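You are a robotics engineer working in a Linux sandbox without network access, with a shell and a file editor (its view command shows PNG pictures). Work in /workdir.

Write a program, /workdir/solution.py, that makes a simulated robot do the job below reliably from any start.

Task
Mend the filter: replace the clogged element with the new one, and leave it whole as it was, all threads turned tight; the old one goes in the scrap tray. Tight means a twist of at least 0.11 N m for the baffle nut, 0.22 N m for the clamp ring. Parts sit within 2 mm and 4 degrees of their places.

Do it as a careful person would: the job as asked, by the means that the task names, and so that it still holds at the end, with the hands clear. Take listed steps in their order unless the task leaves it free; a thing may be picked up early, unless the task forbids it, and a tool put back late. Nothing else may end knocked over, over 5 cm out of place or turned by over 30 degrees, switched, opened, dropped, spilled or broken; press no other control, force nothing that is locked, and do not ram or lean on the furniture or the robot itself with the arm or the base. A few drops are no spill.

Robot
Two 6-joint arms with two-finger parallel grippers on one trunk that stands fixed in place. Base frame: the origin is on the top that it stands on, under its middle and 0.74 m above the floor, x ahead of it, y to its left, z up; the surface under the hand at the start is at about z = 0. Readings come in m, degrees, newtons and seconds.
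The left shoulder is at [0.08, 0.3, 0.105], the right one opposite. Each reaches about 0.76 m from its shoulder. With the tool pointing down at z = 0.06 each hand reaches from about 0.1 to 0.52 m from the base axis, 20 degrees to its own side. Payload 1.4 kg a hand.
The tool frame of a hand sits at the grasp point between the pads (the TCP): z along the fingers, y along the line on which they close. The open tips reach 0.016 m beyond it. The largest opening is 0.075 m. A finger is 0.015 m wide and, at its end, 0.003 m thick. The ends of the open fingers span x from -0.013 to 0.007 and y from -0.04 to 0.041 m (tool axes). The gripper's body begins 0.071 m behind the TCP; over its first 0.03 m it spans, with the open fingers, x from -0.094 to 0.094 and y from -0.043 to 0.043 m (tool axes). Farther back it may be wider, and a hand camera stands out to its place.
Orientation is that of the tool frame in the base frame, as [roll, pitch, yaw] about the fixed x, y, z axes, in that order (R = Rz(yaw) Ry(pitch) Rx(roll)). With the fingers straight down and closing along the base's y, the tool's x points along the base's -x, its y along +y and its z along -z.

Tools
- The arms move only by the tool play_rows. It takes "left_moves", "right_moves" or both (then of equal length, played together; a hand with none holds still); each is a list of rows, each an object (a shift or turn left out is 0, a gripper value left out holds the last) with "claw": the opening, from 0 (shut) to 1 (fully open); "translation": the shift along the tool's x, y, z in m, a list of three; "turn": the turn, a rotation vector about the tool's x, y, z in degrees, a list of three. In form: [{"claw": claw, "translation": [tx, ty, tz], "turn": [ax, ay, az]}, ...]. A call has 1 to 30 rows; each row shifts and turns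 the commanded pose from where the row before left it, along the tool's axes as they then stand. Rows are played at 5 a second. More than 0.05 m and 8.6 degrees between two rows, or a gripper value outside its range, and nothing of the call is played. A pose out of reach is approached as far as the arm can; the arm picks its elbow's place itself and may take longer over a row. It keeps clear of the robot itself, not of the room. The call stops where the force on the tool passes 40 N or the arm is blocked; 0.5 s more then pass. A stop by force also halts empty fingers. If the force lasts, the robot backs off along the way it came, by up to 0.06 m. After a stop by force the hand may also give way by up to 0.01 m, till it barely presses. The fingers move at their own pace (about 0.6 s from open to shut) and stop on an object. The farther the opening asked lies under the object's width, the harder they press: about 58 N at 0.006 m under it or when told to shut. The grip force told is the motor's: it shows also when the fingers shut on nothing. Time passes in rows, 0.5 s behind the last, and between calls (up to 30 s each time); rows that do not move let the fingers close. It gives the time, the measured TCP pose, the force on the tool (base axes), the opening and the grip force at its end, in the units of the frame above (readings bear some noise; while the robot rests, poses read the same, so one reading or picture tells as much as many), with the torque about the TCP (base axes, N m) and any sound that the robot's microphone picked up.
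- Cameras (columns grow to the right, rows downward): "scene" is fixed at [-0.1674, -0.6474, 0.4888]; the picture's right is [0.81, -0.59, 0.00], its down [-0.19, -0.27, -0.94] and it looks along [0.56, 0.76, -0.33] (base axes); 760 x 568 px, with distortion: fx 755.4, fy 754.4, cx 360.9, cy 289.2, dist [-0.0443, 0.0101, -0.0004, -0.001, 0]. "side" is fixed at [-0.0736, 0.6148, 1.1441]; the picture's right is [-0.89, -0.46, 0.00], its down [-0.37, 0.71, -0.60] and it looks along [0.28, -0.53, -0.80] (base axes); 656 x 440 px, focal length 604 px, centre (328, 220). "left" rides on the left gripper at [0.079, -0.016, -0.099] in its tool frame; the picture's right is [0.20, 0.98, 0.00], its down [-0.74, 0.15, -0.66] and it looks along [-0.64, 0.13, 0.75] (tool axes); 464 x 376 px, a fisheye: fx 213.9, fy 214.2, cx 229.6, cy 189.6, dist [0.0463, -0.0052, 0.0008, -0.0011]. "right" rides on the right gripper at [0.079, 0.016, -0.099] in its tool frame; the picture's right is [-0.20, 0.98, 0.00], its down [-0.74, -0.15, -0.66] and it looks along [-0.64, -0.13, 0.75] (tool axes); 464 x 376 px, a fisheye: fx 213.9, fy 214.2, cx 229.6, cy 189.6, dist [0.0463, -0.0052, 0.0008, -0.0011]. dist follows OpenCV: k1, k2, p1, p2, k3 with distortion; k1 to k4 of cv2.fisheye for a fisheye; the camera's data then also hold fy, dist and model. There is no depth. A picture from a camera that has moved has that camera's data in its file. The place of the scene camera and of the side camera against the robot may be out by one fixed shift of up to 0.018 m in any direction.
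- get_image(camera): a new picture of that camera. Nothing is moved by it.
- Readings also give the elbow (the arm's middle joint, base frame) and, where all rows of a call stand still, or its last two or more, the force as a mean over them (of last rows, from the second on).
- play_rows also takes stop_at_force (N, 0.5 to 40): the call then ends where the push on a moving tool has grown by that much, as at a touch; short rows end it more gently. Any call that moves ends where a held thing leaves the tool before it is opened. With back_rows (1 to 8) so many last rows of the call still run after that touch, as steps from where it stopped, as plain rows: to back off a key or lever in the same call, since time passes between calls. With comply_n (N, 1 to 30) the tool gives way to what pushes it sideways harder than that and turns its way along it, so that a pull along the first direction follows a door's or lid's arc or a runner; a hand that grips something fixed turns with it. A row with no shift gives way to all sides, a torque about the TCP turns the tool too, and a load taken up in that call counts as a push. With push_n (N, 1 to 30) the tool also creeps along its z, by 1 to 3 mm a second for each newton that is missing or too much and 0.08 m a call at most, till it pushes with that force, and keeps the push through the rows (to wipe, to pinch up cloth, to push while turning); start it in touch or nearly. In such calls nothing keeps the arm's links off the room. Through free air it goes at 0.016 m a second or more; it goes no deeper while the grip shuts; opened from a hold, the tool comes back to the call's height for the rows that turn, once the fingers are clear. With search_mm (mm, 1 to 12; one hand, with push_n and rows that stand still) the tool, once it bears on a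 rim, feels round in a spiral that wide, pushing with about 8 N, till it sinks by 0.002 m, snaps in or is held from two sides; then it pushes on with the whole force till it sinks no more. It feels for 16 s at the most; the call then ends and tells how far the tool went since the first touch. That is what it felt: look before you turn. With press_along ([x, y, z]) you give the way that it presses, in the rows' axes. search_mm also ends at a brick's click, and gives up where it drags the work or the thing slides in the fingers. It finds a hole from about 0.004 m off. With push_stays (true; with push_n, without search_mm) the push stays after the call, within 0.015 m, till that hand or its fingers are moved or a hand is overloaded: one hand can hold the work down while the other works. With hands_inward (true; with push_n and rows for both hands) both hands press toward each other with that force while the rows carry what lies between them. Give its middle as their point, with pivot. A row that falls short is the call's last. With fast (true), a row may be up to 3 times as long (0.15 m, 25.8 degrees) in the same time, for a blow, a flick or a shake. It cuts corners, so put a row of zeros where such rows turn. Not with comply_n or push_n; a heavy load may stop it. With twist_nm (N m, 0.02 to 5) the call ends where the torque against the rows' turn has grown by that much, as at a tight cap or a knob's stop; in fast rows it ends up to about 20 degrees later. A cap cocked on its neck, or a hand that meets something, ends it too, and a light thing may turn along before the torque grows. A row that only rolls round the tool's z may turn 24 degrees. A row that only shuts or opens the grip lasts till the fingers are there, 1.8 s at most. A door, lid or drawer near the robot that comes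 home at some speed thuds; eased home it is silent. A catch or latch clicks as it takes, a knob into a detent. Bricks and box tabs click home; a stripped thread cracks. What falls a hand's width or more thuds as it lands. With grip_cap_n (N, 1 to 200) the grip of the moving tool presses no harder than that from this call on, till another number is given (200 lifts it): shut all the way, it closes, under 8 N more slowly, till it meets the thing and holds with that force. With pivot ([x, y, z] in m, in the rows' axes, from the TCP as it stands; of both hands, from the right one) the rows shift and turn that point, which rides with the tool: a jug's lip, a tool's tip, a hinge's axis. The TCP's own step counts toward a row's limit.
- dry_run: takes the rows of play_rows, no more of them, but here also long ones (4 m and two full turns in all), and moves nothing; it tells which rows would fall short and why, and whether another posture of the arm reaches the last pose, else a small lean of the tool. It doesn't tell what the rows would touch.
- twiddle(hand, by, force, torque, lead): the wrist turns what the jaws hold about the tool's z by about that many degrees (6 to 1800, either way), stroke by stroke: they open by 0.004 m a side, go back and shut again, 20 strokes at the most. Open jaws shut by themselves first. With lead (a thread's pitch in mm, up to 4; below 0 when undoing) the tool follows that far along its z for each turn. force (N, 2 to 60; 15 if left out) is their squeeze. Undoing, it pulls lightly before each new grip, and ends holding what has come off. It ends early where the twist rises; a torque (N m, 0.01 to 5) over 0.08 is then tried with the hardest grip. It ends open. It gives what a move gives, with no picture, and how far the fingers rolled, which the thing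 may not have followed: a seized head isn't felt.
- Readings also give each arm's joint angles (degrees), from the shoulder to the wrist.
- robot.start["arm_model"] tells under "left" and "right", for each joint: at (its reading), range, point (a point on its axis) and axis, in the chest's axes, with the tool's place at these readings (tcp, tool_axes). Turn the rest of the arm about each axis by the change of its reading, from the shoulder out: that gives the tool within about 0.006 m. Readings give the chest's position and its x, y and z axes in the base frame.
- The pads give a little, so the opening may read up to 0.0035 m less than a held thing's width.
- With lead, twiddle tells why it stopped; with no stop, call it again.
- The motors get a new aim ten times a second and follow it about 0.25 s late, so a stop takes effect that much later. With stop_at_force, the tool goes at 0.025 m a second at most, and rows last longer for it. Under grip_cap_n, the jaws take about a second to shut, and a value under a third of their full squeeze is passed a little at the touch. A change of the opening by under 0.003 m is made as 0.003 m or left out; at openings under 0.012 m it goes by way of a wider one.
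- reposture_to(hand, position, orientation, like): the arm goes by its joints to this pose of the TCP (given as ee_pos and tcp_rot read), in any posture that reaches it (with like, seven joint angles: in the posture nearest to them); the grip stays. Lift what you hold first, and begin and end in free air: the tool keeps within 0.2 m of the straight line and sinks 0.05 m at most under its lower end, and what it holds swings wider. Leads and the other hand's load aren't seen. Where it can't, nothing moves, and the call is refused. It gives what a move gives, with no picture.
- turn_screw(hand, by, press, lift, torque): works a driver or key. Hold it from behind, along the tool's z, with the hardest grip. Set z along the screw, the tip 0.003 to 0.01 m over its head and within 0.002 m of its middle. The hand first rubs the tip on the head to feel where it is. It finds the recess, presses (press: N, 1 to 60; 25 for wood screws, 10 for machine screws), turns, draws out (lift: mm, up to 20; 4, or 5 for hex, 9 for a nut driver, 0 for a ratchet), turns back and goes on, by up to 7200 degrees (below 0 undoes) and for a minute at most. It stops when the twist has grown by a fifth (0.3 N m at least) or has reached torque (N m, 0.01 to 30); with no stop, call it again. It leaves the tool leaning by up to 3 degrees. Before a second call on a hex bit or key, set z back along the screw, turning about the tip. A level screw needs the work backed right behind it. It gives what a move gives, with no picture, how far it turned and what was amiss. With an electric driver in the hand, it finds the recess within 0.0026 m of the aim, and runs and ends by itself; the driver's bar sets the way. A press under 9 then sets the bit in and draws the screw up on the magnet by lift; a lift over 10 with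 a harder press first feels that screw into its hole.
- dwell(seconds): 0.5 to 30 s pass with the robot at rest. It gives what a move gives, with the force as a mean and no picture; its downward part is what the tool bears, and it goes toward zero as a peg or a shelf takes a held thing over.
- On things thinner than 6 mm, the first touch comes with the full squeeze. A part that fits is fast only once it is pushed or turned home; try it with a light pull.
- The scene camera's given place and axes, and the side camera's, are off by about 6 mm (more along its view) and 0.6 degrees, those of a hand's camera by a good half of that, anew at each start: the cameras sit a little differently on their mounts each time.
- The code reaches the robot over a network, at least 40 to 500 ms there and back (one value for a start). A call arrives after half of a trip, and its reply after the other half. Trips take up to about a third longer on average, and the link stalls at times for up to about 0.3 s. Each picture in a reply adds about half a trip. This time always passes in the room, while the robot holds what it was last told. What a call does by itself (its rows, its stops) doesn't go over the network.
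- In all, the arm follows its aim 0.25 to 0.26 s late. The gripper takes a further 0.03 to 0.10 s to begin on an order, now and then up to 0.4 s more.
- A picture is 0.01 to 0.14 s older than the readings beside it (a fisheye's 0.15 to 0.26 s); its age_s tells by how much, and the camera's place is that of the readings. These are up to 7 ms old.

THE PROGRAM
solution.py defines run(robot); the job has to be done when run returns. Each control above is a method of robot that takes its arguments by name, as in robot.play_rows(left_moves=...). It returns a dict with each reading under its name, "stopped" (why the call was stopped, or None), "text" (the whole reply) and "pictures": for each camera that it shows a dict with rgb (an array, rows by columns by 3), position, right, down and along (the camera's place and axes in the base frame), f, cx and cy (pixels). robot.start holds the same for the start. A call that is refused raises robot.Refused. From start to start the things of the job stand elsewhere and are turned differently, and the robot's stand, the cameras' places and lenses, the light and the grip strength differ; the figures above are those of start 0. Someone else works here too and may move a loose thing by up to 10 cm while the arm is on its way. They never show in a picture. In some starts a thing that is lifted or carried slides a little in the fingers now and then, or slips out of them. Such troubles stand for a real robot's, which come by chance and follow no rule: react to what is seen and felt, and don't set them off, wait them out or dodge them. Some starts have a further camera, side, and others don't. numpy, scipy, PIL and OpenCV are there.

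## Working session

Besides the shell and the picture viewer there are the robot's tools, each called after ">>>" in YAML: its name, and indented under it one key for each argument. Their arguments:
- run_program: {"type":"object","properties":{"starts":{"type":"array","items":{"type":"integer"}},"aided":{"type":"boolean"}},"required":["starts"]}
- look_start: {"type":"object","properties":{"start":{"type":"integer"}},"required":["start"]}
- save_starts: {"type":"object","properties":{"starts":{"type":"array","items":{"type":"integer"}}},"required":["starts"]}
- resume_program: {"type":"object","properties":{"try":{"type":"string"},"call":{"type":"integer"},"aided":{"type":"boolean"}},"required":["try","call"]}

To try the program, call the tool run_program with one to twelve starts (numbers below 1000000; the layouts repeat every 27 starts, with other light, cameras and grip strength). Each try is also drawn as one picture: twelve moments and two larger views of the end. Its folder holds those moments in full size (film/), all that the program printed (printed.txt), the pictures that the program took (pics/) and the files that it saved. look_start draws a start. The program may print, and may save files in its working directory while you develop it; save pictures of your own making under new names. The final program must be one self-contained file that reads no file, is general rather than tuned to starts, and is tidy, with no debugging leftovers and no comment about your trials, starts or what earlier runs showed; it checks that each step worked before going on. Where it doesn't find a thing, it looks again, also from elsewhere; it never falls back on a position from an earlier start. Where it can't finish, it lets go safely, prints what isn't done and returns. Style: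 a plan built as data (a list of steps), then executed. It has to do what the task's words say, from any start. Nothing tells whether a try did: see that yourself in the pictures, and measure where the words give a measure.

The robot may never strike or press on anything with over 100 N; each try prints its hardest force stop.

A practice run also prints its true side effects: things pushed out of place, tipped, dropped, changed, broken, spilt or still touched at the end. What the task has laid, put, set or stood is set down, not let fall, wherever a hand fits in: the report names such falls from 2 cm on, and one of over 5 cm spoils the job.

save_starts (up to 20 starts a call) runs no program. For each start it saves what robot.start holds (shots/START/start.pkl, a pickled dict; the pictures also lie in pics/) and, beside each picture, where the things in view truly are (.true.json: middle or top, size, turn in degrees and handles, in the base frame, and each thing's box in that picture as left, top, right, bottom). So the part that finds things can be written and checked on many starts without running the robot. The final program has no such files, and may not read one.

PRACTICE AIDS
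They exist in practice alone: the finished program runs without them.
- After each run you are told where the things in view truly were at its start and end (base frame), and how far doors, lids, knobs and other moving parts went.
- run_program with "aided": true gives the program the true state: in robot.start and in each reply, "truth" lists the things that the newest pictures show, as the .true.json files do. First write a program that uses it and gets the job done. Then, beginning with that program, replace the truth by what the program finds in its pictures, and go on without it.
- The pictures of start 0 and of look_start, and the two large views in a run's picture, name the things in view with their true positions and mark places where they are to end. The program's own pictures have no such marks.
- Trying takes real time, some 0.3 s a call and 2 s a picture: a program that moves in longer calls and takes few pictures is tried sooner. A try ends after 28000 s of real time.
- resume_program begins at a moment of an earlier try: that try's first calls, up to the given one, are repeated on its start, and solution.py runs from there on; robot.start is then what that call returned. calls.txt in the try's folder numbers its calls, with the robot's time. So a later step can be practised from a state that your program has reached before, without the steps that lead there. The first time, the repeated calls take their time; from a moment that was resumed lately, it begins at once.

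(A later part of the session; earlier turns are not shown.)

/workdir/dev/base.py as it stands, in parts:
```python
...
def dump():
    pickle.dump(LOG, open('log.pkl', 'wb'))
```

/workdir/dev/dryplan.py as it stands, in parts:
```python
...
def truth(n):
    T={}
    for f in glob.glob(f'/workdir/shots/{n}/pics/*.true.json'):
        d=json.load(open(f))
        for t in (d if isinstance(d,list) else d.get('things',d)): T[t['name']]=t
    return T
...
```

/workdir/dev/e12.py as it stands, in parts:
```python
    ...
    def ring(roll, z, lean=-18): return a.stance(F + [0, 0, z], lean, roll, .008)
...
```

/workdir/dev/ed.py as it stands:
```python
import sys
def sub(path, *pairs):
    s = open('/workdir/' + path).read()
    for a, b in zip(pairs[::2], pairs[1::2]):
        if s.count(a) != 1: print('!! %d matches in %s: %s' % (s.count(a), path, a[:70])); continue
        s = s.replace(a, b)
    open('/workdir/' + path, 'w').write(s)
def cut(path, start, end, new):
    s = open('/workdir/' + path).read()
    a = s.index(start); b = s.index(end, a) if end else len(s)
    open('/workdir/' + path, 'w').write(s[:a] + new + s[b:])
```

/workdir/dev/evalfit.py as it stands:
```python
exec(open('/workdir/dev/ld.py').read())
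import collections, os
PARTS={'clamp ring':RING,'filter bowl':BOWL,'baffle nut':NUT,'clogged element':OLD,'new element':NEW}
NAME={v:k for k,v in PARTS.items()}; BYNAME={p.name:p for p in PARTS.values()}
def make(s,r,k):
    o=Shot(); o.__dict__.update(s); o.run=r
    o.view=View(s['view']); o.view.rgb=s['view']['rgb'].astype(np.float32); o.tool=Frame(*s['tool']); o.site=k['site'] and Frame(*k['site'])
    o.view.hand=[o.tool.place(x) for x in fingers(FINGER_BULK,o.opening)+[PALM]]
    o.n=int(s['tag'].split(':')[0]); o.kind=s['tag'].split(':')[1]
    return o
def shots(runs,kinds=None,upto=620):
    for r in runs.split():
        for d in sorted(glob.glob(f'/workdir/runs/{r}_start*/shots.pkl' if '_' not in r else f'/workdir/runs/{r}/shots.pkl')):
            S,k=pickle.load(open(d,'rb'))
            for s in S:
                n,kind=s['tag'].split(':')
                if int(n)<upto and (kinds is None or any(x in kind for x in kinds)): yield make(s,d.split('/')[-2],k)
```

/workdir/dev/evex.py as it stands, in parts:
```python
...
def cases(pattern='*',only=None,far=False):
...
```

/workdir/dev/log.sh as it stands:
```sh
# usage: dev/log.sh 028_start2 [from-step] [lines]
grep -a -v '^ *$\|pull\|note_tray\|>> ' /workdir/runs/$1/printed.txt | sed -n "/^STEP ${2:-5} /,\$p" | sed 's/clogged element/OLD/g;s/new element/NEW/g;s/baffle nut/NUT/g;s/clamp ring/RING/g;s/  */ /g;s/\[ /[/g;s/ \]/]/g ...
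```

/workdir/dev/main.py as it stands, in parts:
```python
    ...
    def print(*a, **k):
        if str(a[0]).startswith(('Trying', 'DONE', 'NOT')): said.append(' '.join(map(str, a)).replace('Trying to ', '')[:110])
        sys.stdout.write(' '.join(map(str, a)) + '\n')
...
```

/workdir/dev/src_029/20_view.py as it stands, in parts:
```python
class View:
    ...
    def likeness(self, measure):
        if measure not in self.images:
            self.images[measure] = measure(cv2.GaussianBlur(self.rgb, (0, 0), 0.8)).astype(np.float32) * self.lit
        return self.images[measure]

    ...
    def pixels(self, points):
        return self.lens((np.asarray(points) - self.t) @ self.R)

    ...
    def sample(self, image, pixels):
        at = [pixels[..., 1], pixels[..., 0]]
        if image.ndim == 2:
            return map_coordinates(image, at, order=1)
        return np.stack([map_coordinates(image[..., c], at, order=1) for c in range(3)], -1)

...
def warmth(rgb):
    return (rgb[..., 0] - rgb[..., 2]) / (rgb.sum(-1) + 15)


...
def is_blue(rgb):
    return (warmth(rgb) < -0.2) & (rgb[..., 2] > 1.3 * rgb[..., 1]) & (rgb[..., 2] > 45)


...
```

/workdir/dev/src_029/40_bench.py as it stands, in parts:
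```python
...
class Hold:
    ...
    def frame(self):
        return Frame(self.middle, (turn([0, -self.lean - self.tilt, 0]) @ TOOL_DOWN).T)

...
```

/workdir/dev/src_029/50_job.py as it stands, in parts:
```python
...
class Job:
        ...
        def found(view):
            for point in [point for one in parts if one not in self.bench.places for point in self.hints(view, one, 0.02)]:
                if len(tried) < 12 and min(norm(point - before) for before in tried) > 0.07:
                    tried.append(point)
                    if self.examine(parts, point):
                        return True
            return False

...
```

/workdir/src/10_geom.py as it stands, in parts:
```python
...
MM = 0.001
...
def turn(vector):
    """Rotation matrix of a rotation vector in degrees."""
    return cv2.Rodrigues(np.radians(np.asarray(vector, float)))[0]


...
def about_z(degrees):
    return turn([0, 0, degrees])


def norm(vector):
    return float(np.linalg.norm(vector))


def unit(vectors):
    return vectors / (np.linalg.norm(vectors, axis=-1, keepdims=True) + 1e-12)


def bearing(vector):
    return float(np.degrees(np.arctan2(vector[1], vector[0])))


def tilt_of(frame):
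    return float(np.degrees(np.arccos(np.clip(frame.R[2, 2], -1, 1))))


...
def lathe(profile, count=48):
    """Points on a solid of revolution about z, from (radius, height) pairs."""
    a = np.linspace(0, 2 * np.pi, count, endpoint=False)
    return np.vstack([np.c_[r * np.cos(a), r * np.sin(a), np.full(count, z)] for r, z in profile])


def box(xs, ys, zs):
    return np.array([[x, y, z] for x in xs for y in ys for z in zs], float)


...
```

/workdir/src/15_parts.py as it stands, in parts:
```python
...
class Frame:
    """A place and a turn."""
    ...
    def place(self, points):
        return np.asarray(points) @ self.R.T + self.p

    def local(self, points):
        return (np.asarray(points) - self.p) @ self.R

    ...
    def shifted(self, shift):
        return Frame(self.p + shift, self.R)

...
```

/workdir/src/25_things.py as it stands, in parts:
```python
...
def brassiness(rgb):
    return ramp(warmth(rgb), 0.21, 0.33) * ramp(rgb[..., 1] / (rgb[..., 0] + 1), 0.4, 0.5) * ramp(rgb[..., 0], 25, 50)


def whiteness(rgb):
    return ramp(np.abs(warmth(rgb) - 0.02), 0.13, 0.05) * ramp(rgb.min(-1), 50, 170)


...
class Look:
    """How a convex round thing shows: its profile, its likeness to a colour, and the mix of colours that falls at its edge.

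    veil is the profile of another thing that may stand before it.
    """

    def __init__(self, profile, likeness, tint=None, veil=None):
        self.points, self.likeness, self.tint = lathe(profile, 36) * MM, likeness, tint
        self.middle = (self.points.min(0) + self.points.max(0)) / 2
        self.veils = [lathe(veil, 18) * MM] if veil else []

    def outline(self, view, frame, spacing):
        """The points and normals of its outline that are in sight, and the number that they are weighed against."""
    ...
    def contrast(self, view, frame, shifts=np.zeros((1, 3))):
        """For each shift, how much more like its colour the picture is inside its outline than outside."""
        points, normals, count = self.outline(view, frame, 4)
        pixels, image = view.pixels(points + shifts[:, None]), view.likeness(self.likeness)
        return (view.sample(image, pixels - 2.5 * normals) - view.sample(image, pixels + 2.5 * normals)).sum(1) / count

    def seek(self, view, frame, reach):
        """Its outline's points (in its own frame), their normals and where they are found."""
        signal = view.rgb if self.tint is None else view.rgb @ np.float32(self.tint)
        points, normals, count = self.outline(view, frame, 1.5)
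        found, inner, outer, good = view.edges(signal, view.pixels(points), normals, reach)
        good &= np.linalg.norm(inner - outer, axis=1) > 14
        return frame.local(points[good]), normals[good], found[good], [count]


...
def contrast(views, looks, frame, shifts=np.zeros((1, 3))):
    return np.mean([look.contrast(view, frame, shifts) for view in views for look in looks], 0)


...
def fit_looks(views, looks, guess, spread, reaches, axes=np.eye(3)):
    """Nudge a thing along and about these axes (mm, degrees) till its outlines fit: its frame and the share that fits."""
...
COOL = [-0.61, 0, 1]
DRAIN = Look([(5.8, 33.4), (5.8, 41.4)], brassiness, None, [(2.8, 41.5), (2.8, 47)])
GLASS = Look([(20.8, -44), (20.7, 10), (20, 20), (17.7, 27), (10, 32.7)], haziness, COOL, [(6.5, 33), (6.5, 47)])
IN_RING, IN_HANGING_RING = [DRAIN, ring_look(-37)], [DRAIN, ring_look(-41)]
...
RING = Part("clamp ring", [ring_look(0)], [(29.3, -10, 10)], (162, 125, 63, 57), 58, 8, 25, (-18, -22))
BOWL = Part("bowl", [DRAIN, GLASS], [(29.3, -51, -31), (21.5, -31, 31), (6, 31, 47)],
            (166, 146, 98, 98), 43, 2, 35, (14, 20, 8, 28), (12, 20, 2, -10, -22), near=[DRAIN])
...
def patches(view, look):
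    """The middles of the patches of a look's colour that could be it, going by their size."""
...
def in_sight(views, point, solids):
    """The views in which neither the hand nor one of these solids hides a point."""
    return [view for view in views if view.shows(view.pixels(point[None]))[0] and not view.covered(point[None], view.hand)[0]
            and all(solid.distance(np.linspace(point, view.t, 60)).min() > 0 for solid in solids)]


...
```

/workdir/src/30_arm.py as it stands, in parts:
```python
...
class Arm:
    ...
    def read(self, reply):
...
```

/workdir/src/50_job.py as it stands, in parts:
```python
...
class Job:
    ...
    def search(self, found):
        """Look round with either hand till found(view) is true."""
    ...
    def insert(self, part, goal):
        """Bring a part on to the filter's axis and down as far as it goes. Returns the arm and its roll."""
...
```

View /workdir/v/m.png

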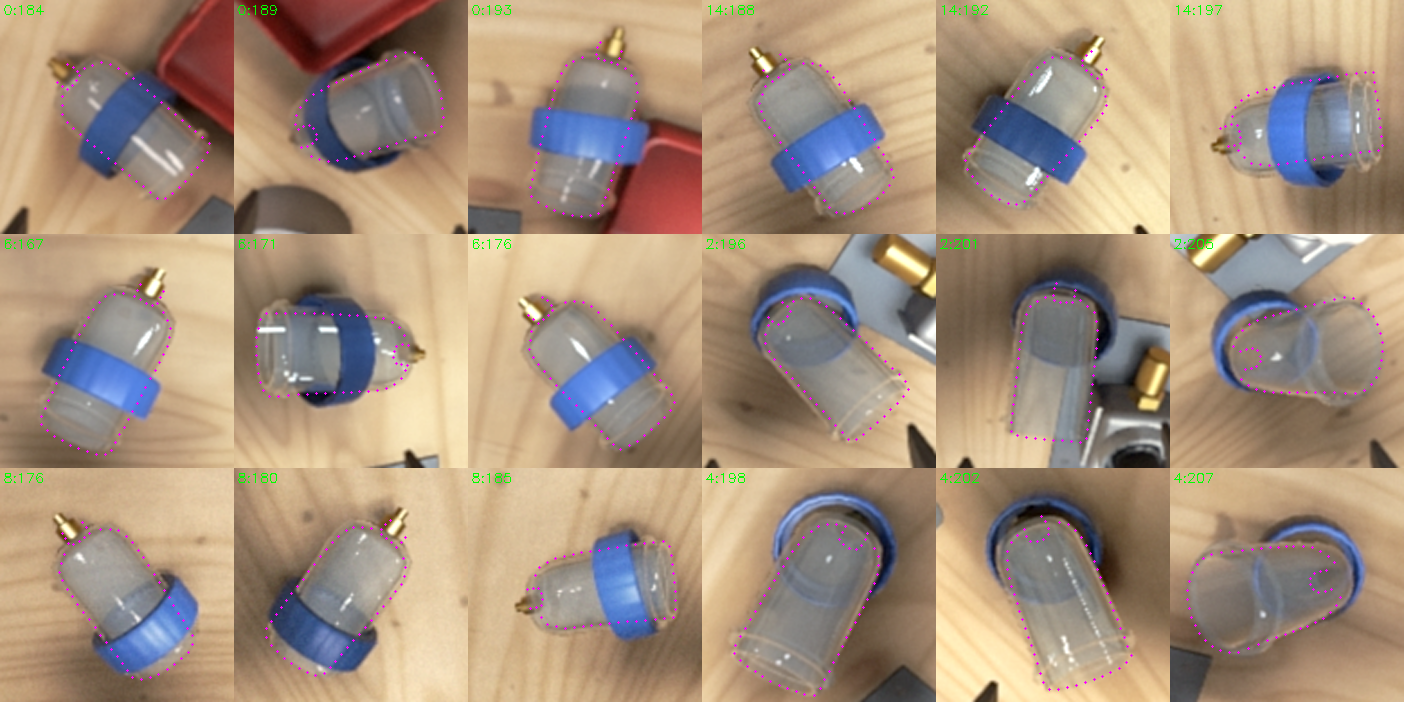

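```bash
cd /workdir && cat > /tmp/s.py <<'E'
import sys; sys.argv=sys.argv[:1]
exec(open('/workdir/dev/evex.py').read())
FALLEN=[(100,-36),(102,-25),(104,-15),(108,-6),(118,4),(135,12)]
pts=lathe([(25,-44),(21.5,10),(20,20),(17.7,27),(6,41),(2.8,47)])*MM
def rz(t): return -(pts@turn([0,t,0]).T)[:,2].min()
print([round(rz(t)*1e3) for t,_ in FALLEN])
def fallen(views,ring):
    out=[]
    for looks,rests in (([DRAIN,GLASS],FALLEN[:5]),([GLASS],FALLEN[4:])):
        frames=[Frame([*(ring-about_z(y)@[a*MM,0,0])[:2],rz(t)],about_z(y)@turn([0,t,0])) for t,a in rests for y in range(0,360,10)]
        shifts=box(*[(-5,-2.5,0,2.5,5)]*2,[0])*MM
        scores=np.array([contrast(views,looks,f,shifts) for f in frames]); res=[]
        for k in np.argsort(-scores.max(1))[:3]:
            f,sh=fit_looks(views,looks,frames[k].shifted(shifts[scores[k].argmax()]),(4,4,2,4,4,6),(4,3,2))
            res.append((sh+contrast(views,looks,f)[0],f,sh,[contrast([v],looks,f)[0] for v in views],scores[k].max()))
        out.append(max(res,key=lambda r:r[0]))
    return out
for r in (0,6,8,14,2,4):
    gs=[(run,g,t) for run,g,part,t,there in cases(f'033_start{r}',[BOWL]) if there]
    for run,g,t in gs[:2]:
        views=in_sight([s.view for s in g],t[0],[]); ring=next(s.truth['clamp ring'] for s in g if s.truth['clamp ring']); t0=time.time()
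        for m,f,sh,c,s0 in fallen(views,ring[0]):
            print(r,g[0].n,len(views),((f.p-t[0])*1e3).round(),round(tilt_of(f)),t[1],'@',round(bearing(f.R[:,2])),'m %.2f sh %.2f s0 %.2f'%(m,sh,s0),np.round(c,2),'%.0fs'%(time.time()-t0))
E
python3 /tmp/s.py
```

```text
[23, 24, 24, 25, 28, 35]
0 168 3 [1. 1. 1.] 105 109 @ 172 m 0.82 sh 0.54 s0 0.35 [0.3  0.15 0.38] 1s
0 168 3 [2. 1. 2.] 108 109 @ 168 m 0.95 sh 0.55 s0 0.29 [0.39 0.3  0.51] 1s
0 184 3 [2. 1. 1.] 106 109 @ 169 m 0.77 sh 0.52 s0 0.27 [0.28 0.13 0.35] 1s
0 184 3 [1. 1. 3.] 113 109 @ 167 m 0.90 sh 0.47 s0 0.27 [0.41 0.39 0.51] 1s
6 155 3 [ 2. -4. -1.] 103 104 @ 161 m 0.56 sh 0.40 s0 0.15 [0.1  0.11 0.26] 1s
6 155 3 [11. -2.  2.] 126 104 @ -85 m 0.34 sh 0.20 s0 0.14 [0.34 0.05 0.04] 1s
6 167 3 [ 3. -2.  3.] 106 104 @ 159 m 0.75 sh 0.56 s0 0.18 [0.27 0.14 0.16] 1s
6 167 3 [18. -5.  1.] 117 104 @ 0 m 0.58 sh 0.42 s0 0.14 [0.17 0.17 0.15] 1s
8 164 3 [ 3. -1.  0.] 98 102 @ -151 m 0.82 sh 0.54 s0 0.23 [0.32 0.33 0.17] 1s
8 164 3 [16.  7.  1.] 111 102 @ 30 m 0.63 sh 0.38 s0 0.21 [0.28 0.25 0.23] 1s
8 176 3 [ 4. -1. -0.] 98 102 @ -151 m 0.80 sh 0.53 s0 0.25 [0.36 0.3  0.17] 1s
8 176 3 [18.  5.  0.] 120 102 @ 21 m 0.57 sh 0.38 s0 0.19 [0.16 0.15 0.25] 1s
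14 176 3 [ 1. -5.  2.] 107 104 @ -169 m 0.59 sh 0.41 s0 0.15 [0.13 0.26 0.13] 1s
14 176 3 [12.  6.  6.] 119 104 @ 58 m 0.44 sh 0.27 s0 0.17 [0.21 0.24 0.06] 1s
14 188 3 [ 1. -3.  1.] 98 104 @ -162 m 0.64 sh 0.40 s0 0.25 [0.24 0.37 0.12] 1s
14 188 3 [14.  3.  4.] 123 104 @ 19 m 0.57 sh 0.39 s0 0.20 [0.19 0.11 0.25] 1s
2 183 3 [-34.  -4. -14.] 102 135 @ 158 m 0.50 sh 0.27 s0 0.23 [0.13 0.25 0.28] 1s
2 183 3 [-1.  1.  1.] 131 135 @ -99 m 0.91 sh 0.60 s0 0.30 [0.38 0.25 0.3 ] 1s
2 196 3 [-22.  -0. -14.] 105 135 @ 156 m 0.45 sh 0.35 s0 0.23 [0.12 0.04 0.13] 1s
2 196 3 [-1.  2.  2.] 135 135 @ -94 m 0.80 sh 0.55 s0 0.25 [0.3  0.23 0.25] 1s
4 161 3 [-5.  3. -9.] 119 135 @ 111 m 0.36 sh 0.25 s0 0.10 [0.06 0.16 0.1 ] 1s
4 161 3 [ 2. -1.  2.] 132 135 @ 77 m 0.79 sh 0.43 s0 0.32 [0.43 0.31 0.33] 1s
4 198 3 [-3. 12. -5.] 120 135 @ 100 m 0.46 sh 0.36 s0 0.10 [0.1  0.13 0.06] 1s
4 198 3 [ 1. -2.  2.] 139 135 @ 88 m 0.81 sh 0.50 s0 0.31 [0.36 0.24 0.33] 1s
```

```bash
cd /workdir && cat > /tmp/s2.py <<'E'
src=open('/tmp/s.py').read().split('for r in (0,6,8,14,2,4)')[0]; exec(src)
C=[]
for r in (0,6,8,14,2,4):
    gs=[(run,g,t) for run,g,part,t,there in cases(f'033_start{r}',[BOWL]) if there]
    for run,g,t in gs[:2]:
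        views=in_sight([s.view for s in g],t[0],[]); ring=next(s.truth['clamp ring'] for s in g if s.truth['clamp ring'])
        f=max(fallen(views,ring[0]),key=lambda r:r[0])[1]; C.append((r,views,f,t,ring))
pickle.dump([(r,f.p,f.R) for r,v,f,t,ring in C],open('/tmp/c.pkl','wb'))
def score(prof,tint):
    L=Look(prof,haziness,tint,[(6.5,33),(6.5,47)]); S=[];E=[]
    for r,views,f,t,ring in C:
        g,sh=fit_looks(views,[L]+[DRAIN]*(t[1]<120),f,(4,4,2,4,4,6),(4,3,2)); S.append(sh); E.append(tilt_of(g)-t[1])
    return '%.3f'%np.mean(S),np.round(E).astype(int)
for name,prof in dict(cur=[(20.8,-44),(20.7,10),(20,20),(17.7,27),(10,32.7)],
   inner=[(19.3,-46),(19.2,10),(18.5,20),(16,26.5),(8,31)],
   inner2=[(20,-46),(19.8,10),(19,20),(16.5,27),(8,31.5)],
   outer=[(21.8,-47),(21.5,10),(20.7,20),(18.3,27),(10,33)],
   taper=[(21,-47),(20,10),(19,20),(16.5,27),(8,32)]).items():
    print(name,*score(prof,COOL),*score(prof,None))
# radial profile of haziness across the side
P=[]
for r,views,f,t,ring in C:
    for v in views:
        side=unit(np.cross(f.R[:,2],v.t-f.p))
        for z in (15,-32):
            for s in (1,-1):
                px=v.pixels(f.p+z*MM*f.R[:,2]+s*np.arange(12,30)[:,None]*MM*side); rgb=v.sample(v.rgb,px)
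                if not is_blue(rgb).any(): P.append(warmth(rgb))
print(np.median(P,0).round(2))
E
python3 /tmp/s2.py
```

```text
[23, 24, 24, 25, 28, 35]
cur 0.513 [ 0  2  0  2 -4 -4  3 -4 -3  0 -5  5] 0.565 [-3  3  2 -2 -5 -4  3 -8 -5 -2 -1  5]
inner 0.520 [ 0  1  1  3 -5 -4  1 -6 -4  1 -5  4] 0.533 [ 0  0  2  3 -3 -3  3 -9 -8 -4 -2  1]
inner2 0.531 [ 0  2  1  3 -4 -4  3 -6 -4 -1 -6  4] 0.540 [-1  0  2 -1 -4 -3  3 -9 -6 -1 -3  1]
outer 0.497 [ 0  2  3  3 -4 -7  3 -8 -2  1  0  4] 0.577 [  1   4   4   2  -4  -4  -2 -10   0   0   2   3]
taper 0.526 [ 0  2  0  3 -5 -5  3 -8 -2 -2 -5  3] 0.572 [ -2   1   2  -2  -4  -4   3 -11  -2  -3  -2   3]
[0.03 0.04 0.04 0.05 0.06 0.07 0.08 0.1  0.11 0.12 0.13 0.14 0.15 0.15 0.15 0.15 0.16 0.16]
```

```bash
cd /workdir && cat > /tmp/e.py <<'E'
import sys; sys.path.insert(0,'/workdir/dev')
from ed import *
T='src/25_things.py'
sub(T,'''    veil is the profile of another thing that may stand before it.
''','''    veil is the profile of another thing that may stand before it; softness tells how much wider than usual its edge is.
''','''tint=None, veil=None):
        self.points, self.likeness, self.tint = lathe(profile, 36) * MM, likeness, tint
''','''tint=None, veil=None, softness=1):
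        self.points, self.likeness, self.tint, self.softness = lathe(profile, 36) * MM, likeness, tint, softness
''','''        return (view.sample(image, pixels - 2.5 * normals) - view.sample(image, pixels + 2.5 * normals)).sum(1) / count
''','''        step = 2.5 * self.softness * normals
        return (view.sample(image, pixels - step) - view.sample(image, pixels + step)).sum(1) / count
''','''> 14
        return frame.local(points[good]), normals[good], found[good], [count]''','''> 14 / self.softness
        return frame.local(points[good]), normals[good] / self.softness, found[good], [count]''',
'''GLASS = Look([(20.8, -44), (20.7, 10), (20, 20), (17.7, 27), (10, 32.7)], haziness, COOL, [(6.5, 33), (6.5, 47)])''',
'''GLASS = Look([(21, -46), (20.5, 10), (19.8, 20), (17.5, 27), (10, 32.5)], haziness, None, [(6.5, 33), (6.5, 47)], 2)''',
'(21.5, -31, 31), (6, 31, 47)','(21.5, -31, 24), (17.5, 24, 31), (6, 31, 47)')
E
python3 /tmp/e.py; ./mk.sh dev/dbg.py dev/main.py; cat dev/ld.py dev/off.py | head -30; python3 /tmp/s.py
```

```text
2063 solution.py
exec(open('/workdir/dev/off.py').read())
import sys; sys.path.insert(0,'/workdir/dev')
from mont import mont
class Shot: pass
def load(r):
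    S,k=pickle.load(open(f'/workdir/runs/{r}/shots.pkl','rb'))
    out=[]
    for s in S:
        o=Shot(); o.__dict__.update(s); o.run=r
        o.view=View(s['view']); o.view.rgb=s['view']['rgb'].astype(np.float32); o.tool=Frame(*s['tool']); o.site=k['site'] and Frame(*k['site'])
        o.blockers=o.view.hand=[o.tool.place(x) for x in fingers(FINGER_BULK,o.opening)+[PALM]]
        out.append(o)
    return out
def loadall(p): return [s for d in sorted(glob.glob(f'/workdir/runs/{p}_start*/shots.pkl')) for s in load(d.split('/')[-2])]
def zoom(v,c,half=50,s=6,dots=(),text='',gamma=.8):
    c=v.pixels(c); x0,y0=int(np.clip(c[0]-half,0,464-2*half)),int(np.clip(c[1]-half,0,376-2*half))
    im=cv2.resize(np.clip(255*(v.rgb/255)**gamma,0,255).astype(np.uint8)[y0:y0+2*half,x0:x0+2*half],None,fx=s,fy=s,interpolation=cv2.INTER_CUBIC)
    for px,col in dots:
        for p in (np.asarray(px).reshape(-1,2)-[x0,y0]+.5)*s-.5: cv2.circle(im,(int(round(p[0])),int(round(p[1]))),1,col,-1)
    cv2.putText(im,text,(3,14),0,.45,(0,255,0),1)
    return im
import pickle,glob,numpy as np
G={'__name__':'sol'}
exec(''.join(open(f).read() for f in sorted(glob.glob('/workdir/src/*.py'))),globals())
np.set_printoptions(linewidth=200, precision=2, suppress=True)
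class R:
    def __init__(s,n): s.start=pickle.load(open(f'/workdir/shots/{n}/start.pkl','rb'))
[23, 24, 24, 25, 28, 35]
0 168 3 [-0.  2. -2.] 103 109 @ 173 m 1.21 sh 0.77 s0 0.48 [0.55 0.21 0.56] 2s
0 168 3 [ 1. -1.  1.] 116 109 @ 163 m 1.34 sh 0.78 s0 0.48 [0.63 0.41 0.65] 2s
0 184 3 [-2. -3. -0.] 104 109 @ 161 m 1.18 sh 0.75 s0 0.37 [0.53 0.28 0.5 ] 2s
0 184 3 [2. 3. 1.] 121 109 @ 174 m 1.33 sh 0.83 s0 0.42 [0.55 0.41 0.56] 2s
6 155 3 [ 1. -3.  1.] 108 104 @ 161 m 0.90 sh 0.70 s0 0.18 [0.12 0.14 0.36] 2s
6 155 3 [17. -6.  6.] 110 104 @ -68 m 0.69 sh 0.49 s0 0.19 [0.27 0.18 0.12] 2s
6 167 3 [ 2. -2.  1.] 104 104 @ 160 m 1.07 sh 0.79 s0 0.30 [0.44 0.2  0.21] 2s
6 167 3 [16. -8.  2.] 119 104 @ -16 m 0.98 sh 0.72 s0 0.23 [0.29 0.25 0.22] 2s
8 164 3 [-2. -3. -3.] 96 102 @ -150 m 1.24 sh 0.81 s0 0.44 [0.57 0.47 0.23] 2s
8 164 3 [20.  6.  1.] 118 102 @ 15 m 1.12 sh 0.75 s0 0.36 [0.42 0.3  0.39] 2s
8 176 3 [ 2. -3. -1.] 97 102 @ -150 m 1.23 sh 0.82 s0 0.45 [0.5  0.49 0.27] 2s
8 176 3 [11. 14.  6.] 115 102 @ 39 m 1.10 sh 0.77 s0 0.32 [0.45 0.19 0.34] 2s
14 176 3 [-0. -5.  2.] 105 104 @ -166 m 0.95 sh 0.68 s0 0.22 [0.19 0.4  0.21] 2s
14 176 3 [17.  7.  1.] 119 104 @ 30 m 0.83 sh 0.55 s0 0.27 [0.19 0.35 0.32] 2s
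14 188 3 [-3. -2.  3.] 104 104 @ -158 m 1.09 sh 0.78 s0 0.35 [0.33 0.39 0.22] 2s
14 188 3 [15.  2.  2.] 119 104 @ 8 m 1.05 sh 0.75 s0 0.31 [0.37 0.16 0.37] 2s
2 183 3 [-32.  -3. -12.] 101 135 @ 163 m 0.97 sh 0.65 s0 0.35 [0.31 0.31 0.34] 2s
2 183 3 [-1. -0.  2.] 133 135 @ -99 m 1.39 sh 0.96 s0 0.43 [0.54 0.31 0.44] 2s
2 196 3 [-35.  -3. -10.] 93 135 @ 164 m 0.89 sh 0.68 s0 0.31 [0.25 0.08 0.29] 2s
2 196 3 [-1. -1.  1.] 133 135 @ -96 m 1.25 sh 0.87 s0 0.35 [0.5  0.26 0.36] 2s
4 161 3 [-2.  1. -5.] 118 135 @ 110 m 0.69 sh 0.54 s0 0.15 [0.13 0.2  0.13] 1s
4 161 3 [ 1. -2. -0.] 141 135 @ 82 m 1.18 sh 0.77 s0 0.48 [0.53 0.42 0.26] 1s
4 198 3 [ 3.  3. -4.] 123 135 @ 81 m 0.94 sh 0.75 s0 0.18 [0.24 0.12 0.22] 2s
4 198 3 [ 0.  0. -0.] 135 135 @ 86 m 1.34 sh 0.89 s0 0.43 [0.58 0.38 0.4 ] 2s
```

```bash
cd /workdir && cat > /tmp/s3.py <<'E'
src=open('/tmp/s.py').read().split('for r in (0,6,8,14,2,4)')[0]; exec(src)
T=[]
for r in (0,6,8,14):
    gs=[(run,g,t) for run,g,part,t,there in cases(f'033_start{r}',[BOWL]) if there]
    run,g,t=gs[1]; views=[s.view for s in g]; ring=g[0].truth['clamp ring']
    f=fallen(views,ring[0])[0][1]; d=f.place(DRAIN.middle)
    for v in views:
        px=v.pixels(d); P=patches(v,DRAIN); x,y=px.round().astype(int)
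        print(r,np.round(sorted(norm(p-px) for p in P)[:2],1),(v.likeness(brassiness)[y-10:y+10,x-10:x+10]>.6).sum(),end=' | ')
        a=np.clip(v.rgb[y-20:y+20,x-20:x+20],0,255).astype(np.uint8); b=np.repeat((v.likeness(brassiness)[y-20:y+20,x-20:x+20,None]*255).astype(np.uint8),3,2)
        T.append(cv2.resize(np.vstack([a,b]),None,fx=3,fy=3,interpolation=0))
    print()
cv2.imwrite('/workdir/v/m.png',np.hstack(T)[...,::-1])
E
python3 /tmp/s3.py
```

```text
[23, 24, 24, 25, 28, 35]
0 [  2.  146.5] 70 | 0 [181.6 185.6] 0 | 0 [183.9 225.3] 27 | 
6 [118.  128.4] 28 | 6 [81.9 86.2] 7 | 6 [210.1 272. ] 18 | 
8 [182.7 196.8] 38 | 8 [133.6 136.2] 38 | 8 [150.5 206.9] 9 | 
14 [195.2 201.8] 46 | 14 [178.4 196.2] 52 | 14 [179.1 263.9] 20 | 
```

View /workdir/v/m.png

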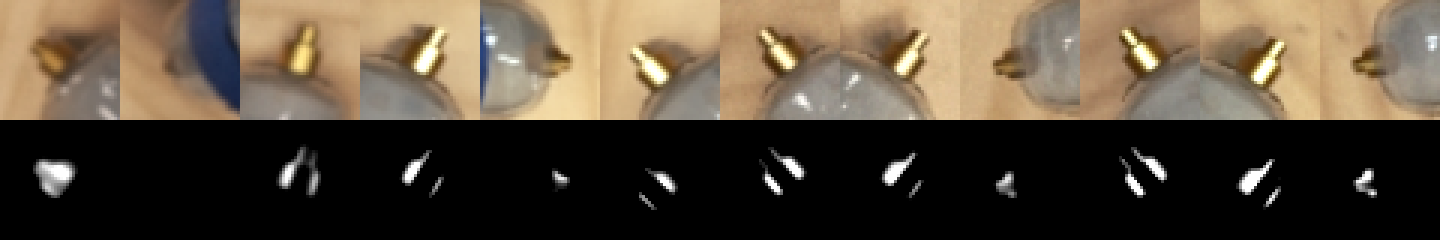

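```bash
cd /workdir && cat > /tmp/e.py <<'E'
import sys; sys.path.insert(0,'/workdir/dev')
from ed import *
T='src/25_things.py'
sub(T,'''def whiteness(rgb):''','''def shiny_brassiness(rgb):
    """Brass, with the highlight that runs between its coloured flanks."""
    return cv2.morphologyEx(brassiness(rgb), cv2.MORPH_CLOSE, np.ones((9, 9)))


def whiteness(rgb):''','(5.8, 41.4)], brassiness,','(5.8, 41.4)], shiny_brassiness,')
E
python3 /tmp/e.py; python3 /tmp/s3.py; python3 /tmp/s.py | head -17 | awk 'NR%2==0'; python3 dev/evex.py '033*' BOWL | tail -22 | cut -c1-120
```

```text
[23, 24, 24, 25, 28, 35]
0 [  2.  146.5] 70 | 0 [140.5 185.6] 0 | 0 [  1.1 143.5] 27 | 
6 [  4.6 133.1] 27 | 6 [ 90.1 232.3] 7 | 6 [215.1 237.1] 18 | 
8 [  1.9 205.7] 38 | 8 [  4.2 135.5] 38 | 8 [220.3] 9 | 
14 [2.6] 46 | 14 [  0.6 179. ] 52 | 14 [281.] 20 | 
0 168 3 [-0.  2. -2.] 103 109 @ 173 m 1.26 sh 0.77 s0 0.50 [0.55 0.21 0.7 ] 1s
0 184 3 [-2. -3. -0.] 104 109 @ 161 m 1.20 sh 0.75 s0 0.42 [0.54 0.28 0.55] 1s
6 155 3 [ 1. -2.  1.] 106 104 @ 160 m 0.92 sh 0.71 s0 0.22 [0.12 0.15 0.36] 1s
6 167 3 [ 0. -6. -0.] 104 104 @ 159 m 1.13 sh 0.80 s0 0.35 [0.25 0.2  0.56] 2s
8 164 3 [-2. -3. -3.] 96 102 @ -150 m 1.28 sh 0.81 s0 0.47 [0.65 0.53 0.23] 2s
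8 176 3 [ 2. -2. -2.] 100 102 @ -152 m 1.25 sh 0.81 s0 0.34 [0.57 0.53 0.23] 2s
14 176 3 [-0. -5.  2.] 105 104 @ -166 m 0.95 sh 0.68 s0 0.22 [0.19 0.4  0.21] 2s
14 188 3 [-3. -2.  3.] 104 104 @ -158 m 1.19 sh 0.78 s0 0.43 [0.5  0.53 0.22] 2s
033_start14 176 bowl [ 205. -357.   25.] 104 -> [-96. 231.   7.] 90 1.53 3.6s
033_start14 201 bowl [ 205. -357.   25.] 104 -> [-2. -7.  6.] 90 1.69 4.1s
033_start19 186 bowl [251.  -2. 131.] 34 -> None None 1.11 5.5s
033_start19 275 bowl FALSE [202. -35.  30.] 90 site [-44.  -5.  30.]
033_start19 449 bowl FALSE [182. -33.  31.] 90 site [-63.  -1.  31.]
033_start2 183 bowl [312. -79.  35.] 135 -> None None 0.95 9.0s
033_start2 196 bowl [312. -79.  35.] 135 -> None None 0.30 10.7s
033_start2 209 bowl [312. -79.  35.] 135 -> None None 1.11 7.1s
033_start2 406 bowl [312. -79.  35.] 135 -> None None 1.41 0.2s
033_start4 161 bowl [146. 169.  36.] 135 -> None None 1.33 2.6s
033_start4 198 bowl [146. 169.  36.] 135 -> None None 1.47 7.9s
033_start4 211 bowl [146. 169.  36.] 135 -> [103. -99. -12.] 90 1.56 10.0s
033_start4 417 bowl [146. 169.  36.] 135 -> None None 1.43 1.6s
033_start6 155 bowl [ 211. -270.   26.] 104 -> None None 0.30 3.7s
033_start6 167 bowl [ 211. -270.   26.] 104 -> None None 1.43 2.6s
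033_start6 180 bowl [ 211. -270.   26.] 104 -> None None 1.38 2.2s
033_start6 330 bowl FALSE [ 194. -259.   31.] 90 site [ -15. -184.   31.]
033_start6 376 bowl [ 211. -270.   26.] 104 -> [-32. 388.  -1.] 90 1.99 1.8s
033_start6 526 bowl FALSE [ 193. -258.   31.] 90 site [ -16. -183.   31.]
033_start8 335 bowl FALSE [233. -66.  28.] 90 site [ 28. -18.  28.]
033_start8 512 bowl FALSE [231. -57.  26.] 90 site [26. -8. 26.]
bow:false=6 bow:none=17 bow:ok=8 bow:quiet=29 bow:wrong=4 274s
```

```bash
cd /workdir && python3 - <<'E'
import glob,re
for f in sorted(glob.glob('runs/0[23]*/printed.txt')):
    L=[l for l in open(f,errors='ignore') if re.search(r'\] approach|TEST DROP|slipped|^STEP',l)]
    last=None; out=[]
    for l in L:
        if l.startswith('STEP') or 'DROP' in l or 'slipped' in l: last=None if l.startswith('STEP') else 'x'; continue
        m=re.search(r'approach (.*?) \[\s*([-\d.]+)\s+([-\d.]+)',l)
        if not m or last=='x': continue
        cur=(m[1],float(m[2]),float(m[3]))
        if last and last[0]==cur[0]: out.append('%s moved %.0f'%(cur[0],((cur[1]-last[1])**2+(cur[2]-last[2])**2)**.5))
        last=cur
    if out: print(f.split('/')[1],out)
E
grep -a -l "moved\|someone" runs/*/printed.txt | head
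```

```text
024_start1 ['baffle nut moved 5']
024_start10 ['new element moved 78']
024_start13 ['baffle nut moved 0', 'baffle nut moved 0', 'baffle nut moved 0', 'baffle nut moved 0', 'baffle nut moved 0', 'baffle nut moved 0', 'baffle nut moved 0', 'baffle nut moved 0', 'baffle nut moved 0', 'baffle nut moved 0', 'baffle nut moved 0', 'baffle nut moved 0', 'baffle nut moved 0', 'baffle nut moved 0']
024_start25 ['bowl moved 147', 'bowl moved 0', 'bowl moved 0', 'bowl moved 0', 'bowl moved 0', 'bowl moved 0', 'bowl moved 0', 'bowl moved 0', 'bowl moved 0', 'bowl moved 0', 'bowl moved 0', 'bowl moved 0', 'bowl moved 0', 'bowl moved 0', 'bowl moved 0']
024_start4 ['clogged element moved 263']
024_start5 ['baffle nut moved 6', 'bowl moved 3', 'bowl moved 0', 'bowl moved 0', 'bowl moved 0', 'bowl moved 0', 'bowl moved 0', 'bowl moved 0', 'bowl moved 0', 'bowl moved 0', 'bowl moved 0', 'bowl moved 0', 'bowl moved 0', 'bowl moved 0', 'bowl moved 0', 'bowl moved 0', 'bowl moved 0', 'bowl moved 0', 'bowl moved 0', 'bowl moved 0']
024_start6 ['bowl moved 2', 'bowl moved 0', 'bowl moved 0', 'bowl moved 0', 'bowl moved 0', 'bowl moved 0', 'bowl moved 0', 'bowl moved 0', 'bowl moved 0', 'bowl moved 0', 'bowl moved 0', 'bowl moved 0', 'bowl moved 0', 'bowl moved 0', 'bowl moved 0', 'bowl moved 0', 'bowl moved 0', 'bowl moved 0', 'bowl moved 0']
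026_start16 ['new element moved 61']
026_start20 ['new element moved 75']
027_start23 ['bowl moved 0']
027_start48 ['baffle nut moved 59']
028_start4 ['baffle nut moved 25']
028_start6 ['baffle nut moved 62']
031_start10 ['baffle nut moved 0', 'baffle nut moved 1', 'baffle nut moved 0']
031_start13 ['baffle nut moved 2', 'baffle nut moved 2', 'baffle nut moved 1', 'baffle nut moved 0', 'baffle nut moved 0']
032_start9 ['new element moved 76', 'new element moved 0', 'new element moved 87']
runs/007_start0/printed.txt
runs/023_start1/printed.txt
runs/023_start2/printed.txt
runs/024_start1/printed.txt
runs/024_start10/printed.txt
runs/024_start13/printed.txt
runs/024_start2/printed.txt
runs/024_start25/printed.txt
runs/024_start3/printed.txt
runs/024_start4/printed.txt
```

```bash
cd /workdir && bash dev/log.sh 027_start48 5 40 | grep -i "nut\|STEP" | head -14; echo; bash dev/log.sh 032_start9 7 22; echo;  bash dev/log.sh 024_start25 3 40 | grep -i "bowl" | head -10
```

```text
STEP 5 [380] t=763.0 cpu=9 set the NUT aside
 [391] trace -> [350.6 -272.7 7.4] NUT err [-1.33 -3.79 -0.64] share 0.91 nofix
STEP 6 [391] t=783.3 cpu=9 put the OLD in the scrap tray
STEP 7 [417] t=832.5 cpu=12 put the NEW on the stem
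STEP 8 [448] t=885.0 cpu=14 start the NUT on its thread
 [452] approach NUT [350.6 -272.7 7.4] . -> (right [350.6 -272.7 18.4] tilt 180@0) lean 0 q [5. 19. 101. 62. 91. 66.]
 [454] trace -> None NUT true [298.44 -295.17 8.] share 0.32 nofix
 [454] trace -> [297. -297.2 7.3] NUT err [-1.47 -2. -0.73] share 0.93 nofix
 [456] approach NUT [297. -297.2 7.3] . -> (right [297. -297.2 18.3] tilt 180@0) lean -0 q [8. 13. 110. 60. 91. 2.]
 [458] trace -> [297.4 -297.9 7.1] NUT err [-1.05 -2.75 -0.92] share 0.93 nofix
 [461] trace -> [298.1 -297.7 6.9] NUT err [-0.36 -2.48 -1.12] share 0.87 nofix
STEP 9 [482] t=946.8 cpu=15 tighten the NUT
STEP 10 [695] t=1420.2 cpu=17 see that the NUT is down
 [697] measure right NUT 0.0975 -> 0.09788 err [0. 0. -0.12] share 0.85

STEP 7 [271] t=560.5 cpu=13 put the NEW on the stem
 [276] approach NEW [258.2 -3.2 18.] . -> (left [258.2 -3.2 25.] tilt 165@-85 .) for tilt 0 lean 15 w 28 q [51. 11. 104. 50. 81. -31.]
 [278] trace -> None NEW true [329.64 -30.47 18.] share 0.26
 [278] trace -> [329.3 -29.9 17.5] NEW err [-0.36 0.52 -0.55] share 1.00
 [278] approach NEW [329.3 -29.9 17.5] . -> None for tilt 0
 [281] approach NEW [329.3 -29.9 17.5] . -> (left [329.3 -29.9 24.5] tilt 140@1 .) for tilt 0 lean 40 w 28 q [54. 14. 105. 36. 122. 50.]
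 [283] trace -> [329.7 -31. 18.3] NEW err [0.08 -0.58 0.3] share 0.91 nofix
 [286] trace -> [330.7 -31.1 17.6] NEW err [1.03 -0.66 -0.43] share 0.83 nofix
 [291] carry left . -> (goal[285. 45. 18.] 90) 
 [293] refit left -> . hold [5.4 -0. 6.2] lean 39.1 share 0.97 true [6.2 0.3 6.2] tilt 1
 [311] examine -> True [285. 43.] NEW [284. 44.4 16.8] err [0.53 0.36 -1.15] share 2.30
 [316] approach NEW [284. 44.4 16.8] . -> (left [284. 44.4 23.8] tilt 155@14 .) for tilt 0 lean 25 w 28 q [47. 5. 112. 50. 111. 61.]
 [318] trace -> [283.9 44. 17.6] NEW err [0.46 -0.01 -0.43] share 1.00
 [321] trace -> [283.8 44. 17.6] NEW err [0.35 -0.02 -0.45] share 1.00
 [327] carry left . -> (goal[149. 66. 72.] -90) 
 [329] refit left -> . hold [4. -0. 2.5] lean 21.8 share 0.84 true [1.9 -1. 7.7] tilt 1
 [335] feel left 0.113 -90 -> True at [0.7 0. 111.6]
 [341] feel left 0.072 -90 -> False at [1.9 -0.3 76.4]
 [345] refit left -> . hold [2. -0. 5.9] lean 24.7 share 0.96 true [1.9 -1. 7.] tilt 2
 [348] feel left 0.113 -90 -> True at [-0. 0.2 109.1]
 [350] feel left 0.072 -90 -> True at [-0.1 -0.5 72.6]
 [354] measure left NEW 0.072 -> 0.07229 err [-0.05 -1. 0.29] share 0.95

STEP 3 [136] t=254.5 cpu=6 set the bowl and the ring aside
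 [136] parking bowl -> goal[100. -53. 47.] 
 [139] approach bowl [238.8 6.3 98.] goal[100. -53. 47.] -> (right [238.8 6.3 100.]) lean 14 q [56. 17. 72. 75. 87. -2.]
 [147] lift right bowl -> None hold [0.7 0. 2.6] lean 13.8 true [-0.6 1.3 3.3] tilt 0 z 168.3
 [151] fit<refit r bowl moved None err None tilt 1 share 0.30
 [157] fit<confirm r bowl moved None err None tilt 0 share 0.26
 [157] fit<spot r bowl moved None err None tilt 0 share 0.00
!! the bowl isn't where it was set down.
 [158] parking bowl -> goal[102. -54. 47.] 
 DROPPED bowl (array([-134., -60., 47.]), (0, -70.0)) (array([0.1 , -0.05, 0.01]), 0, -30.0)
```

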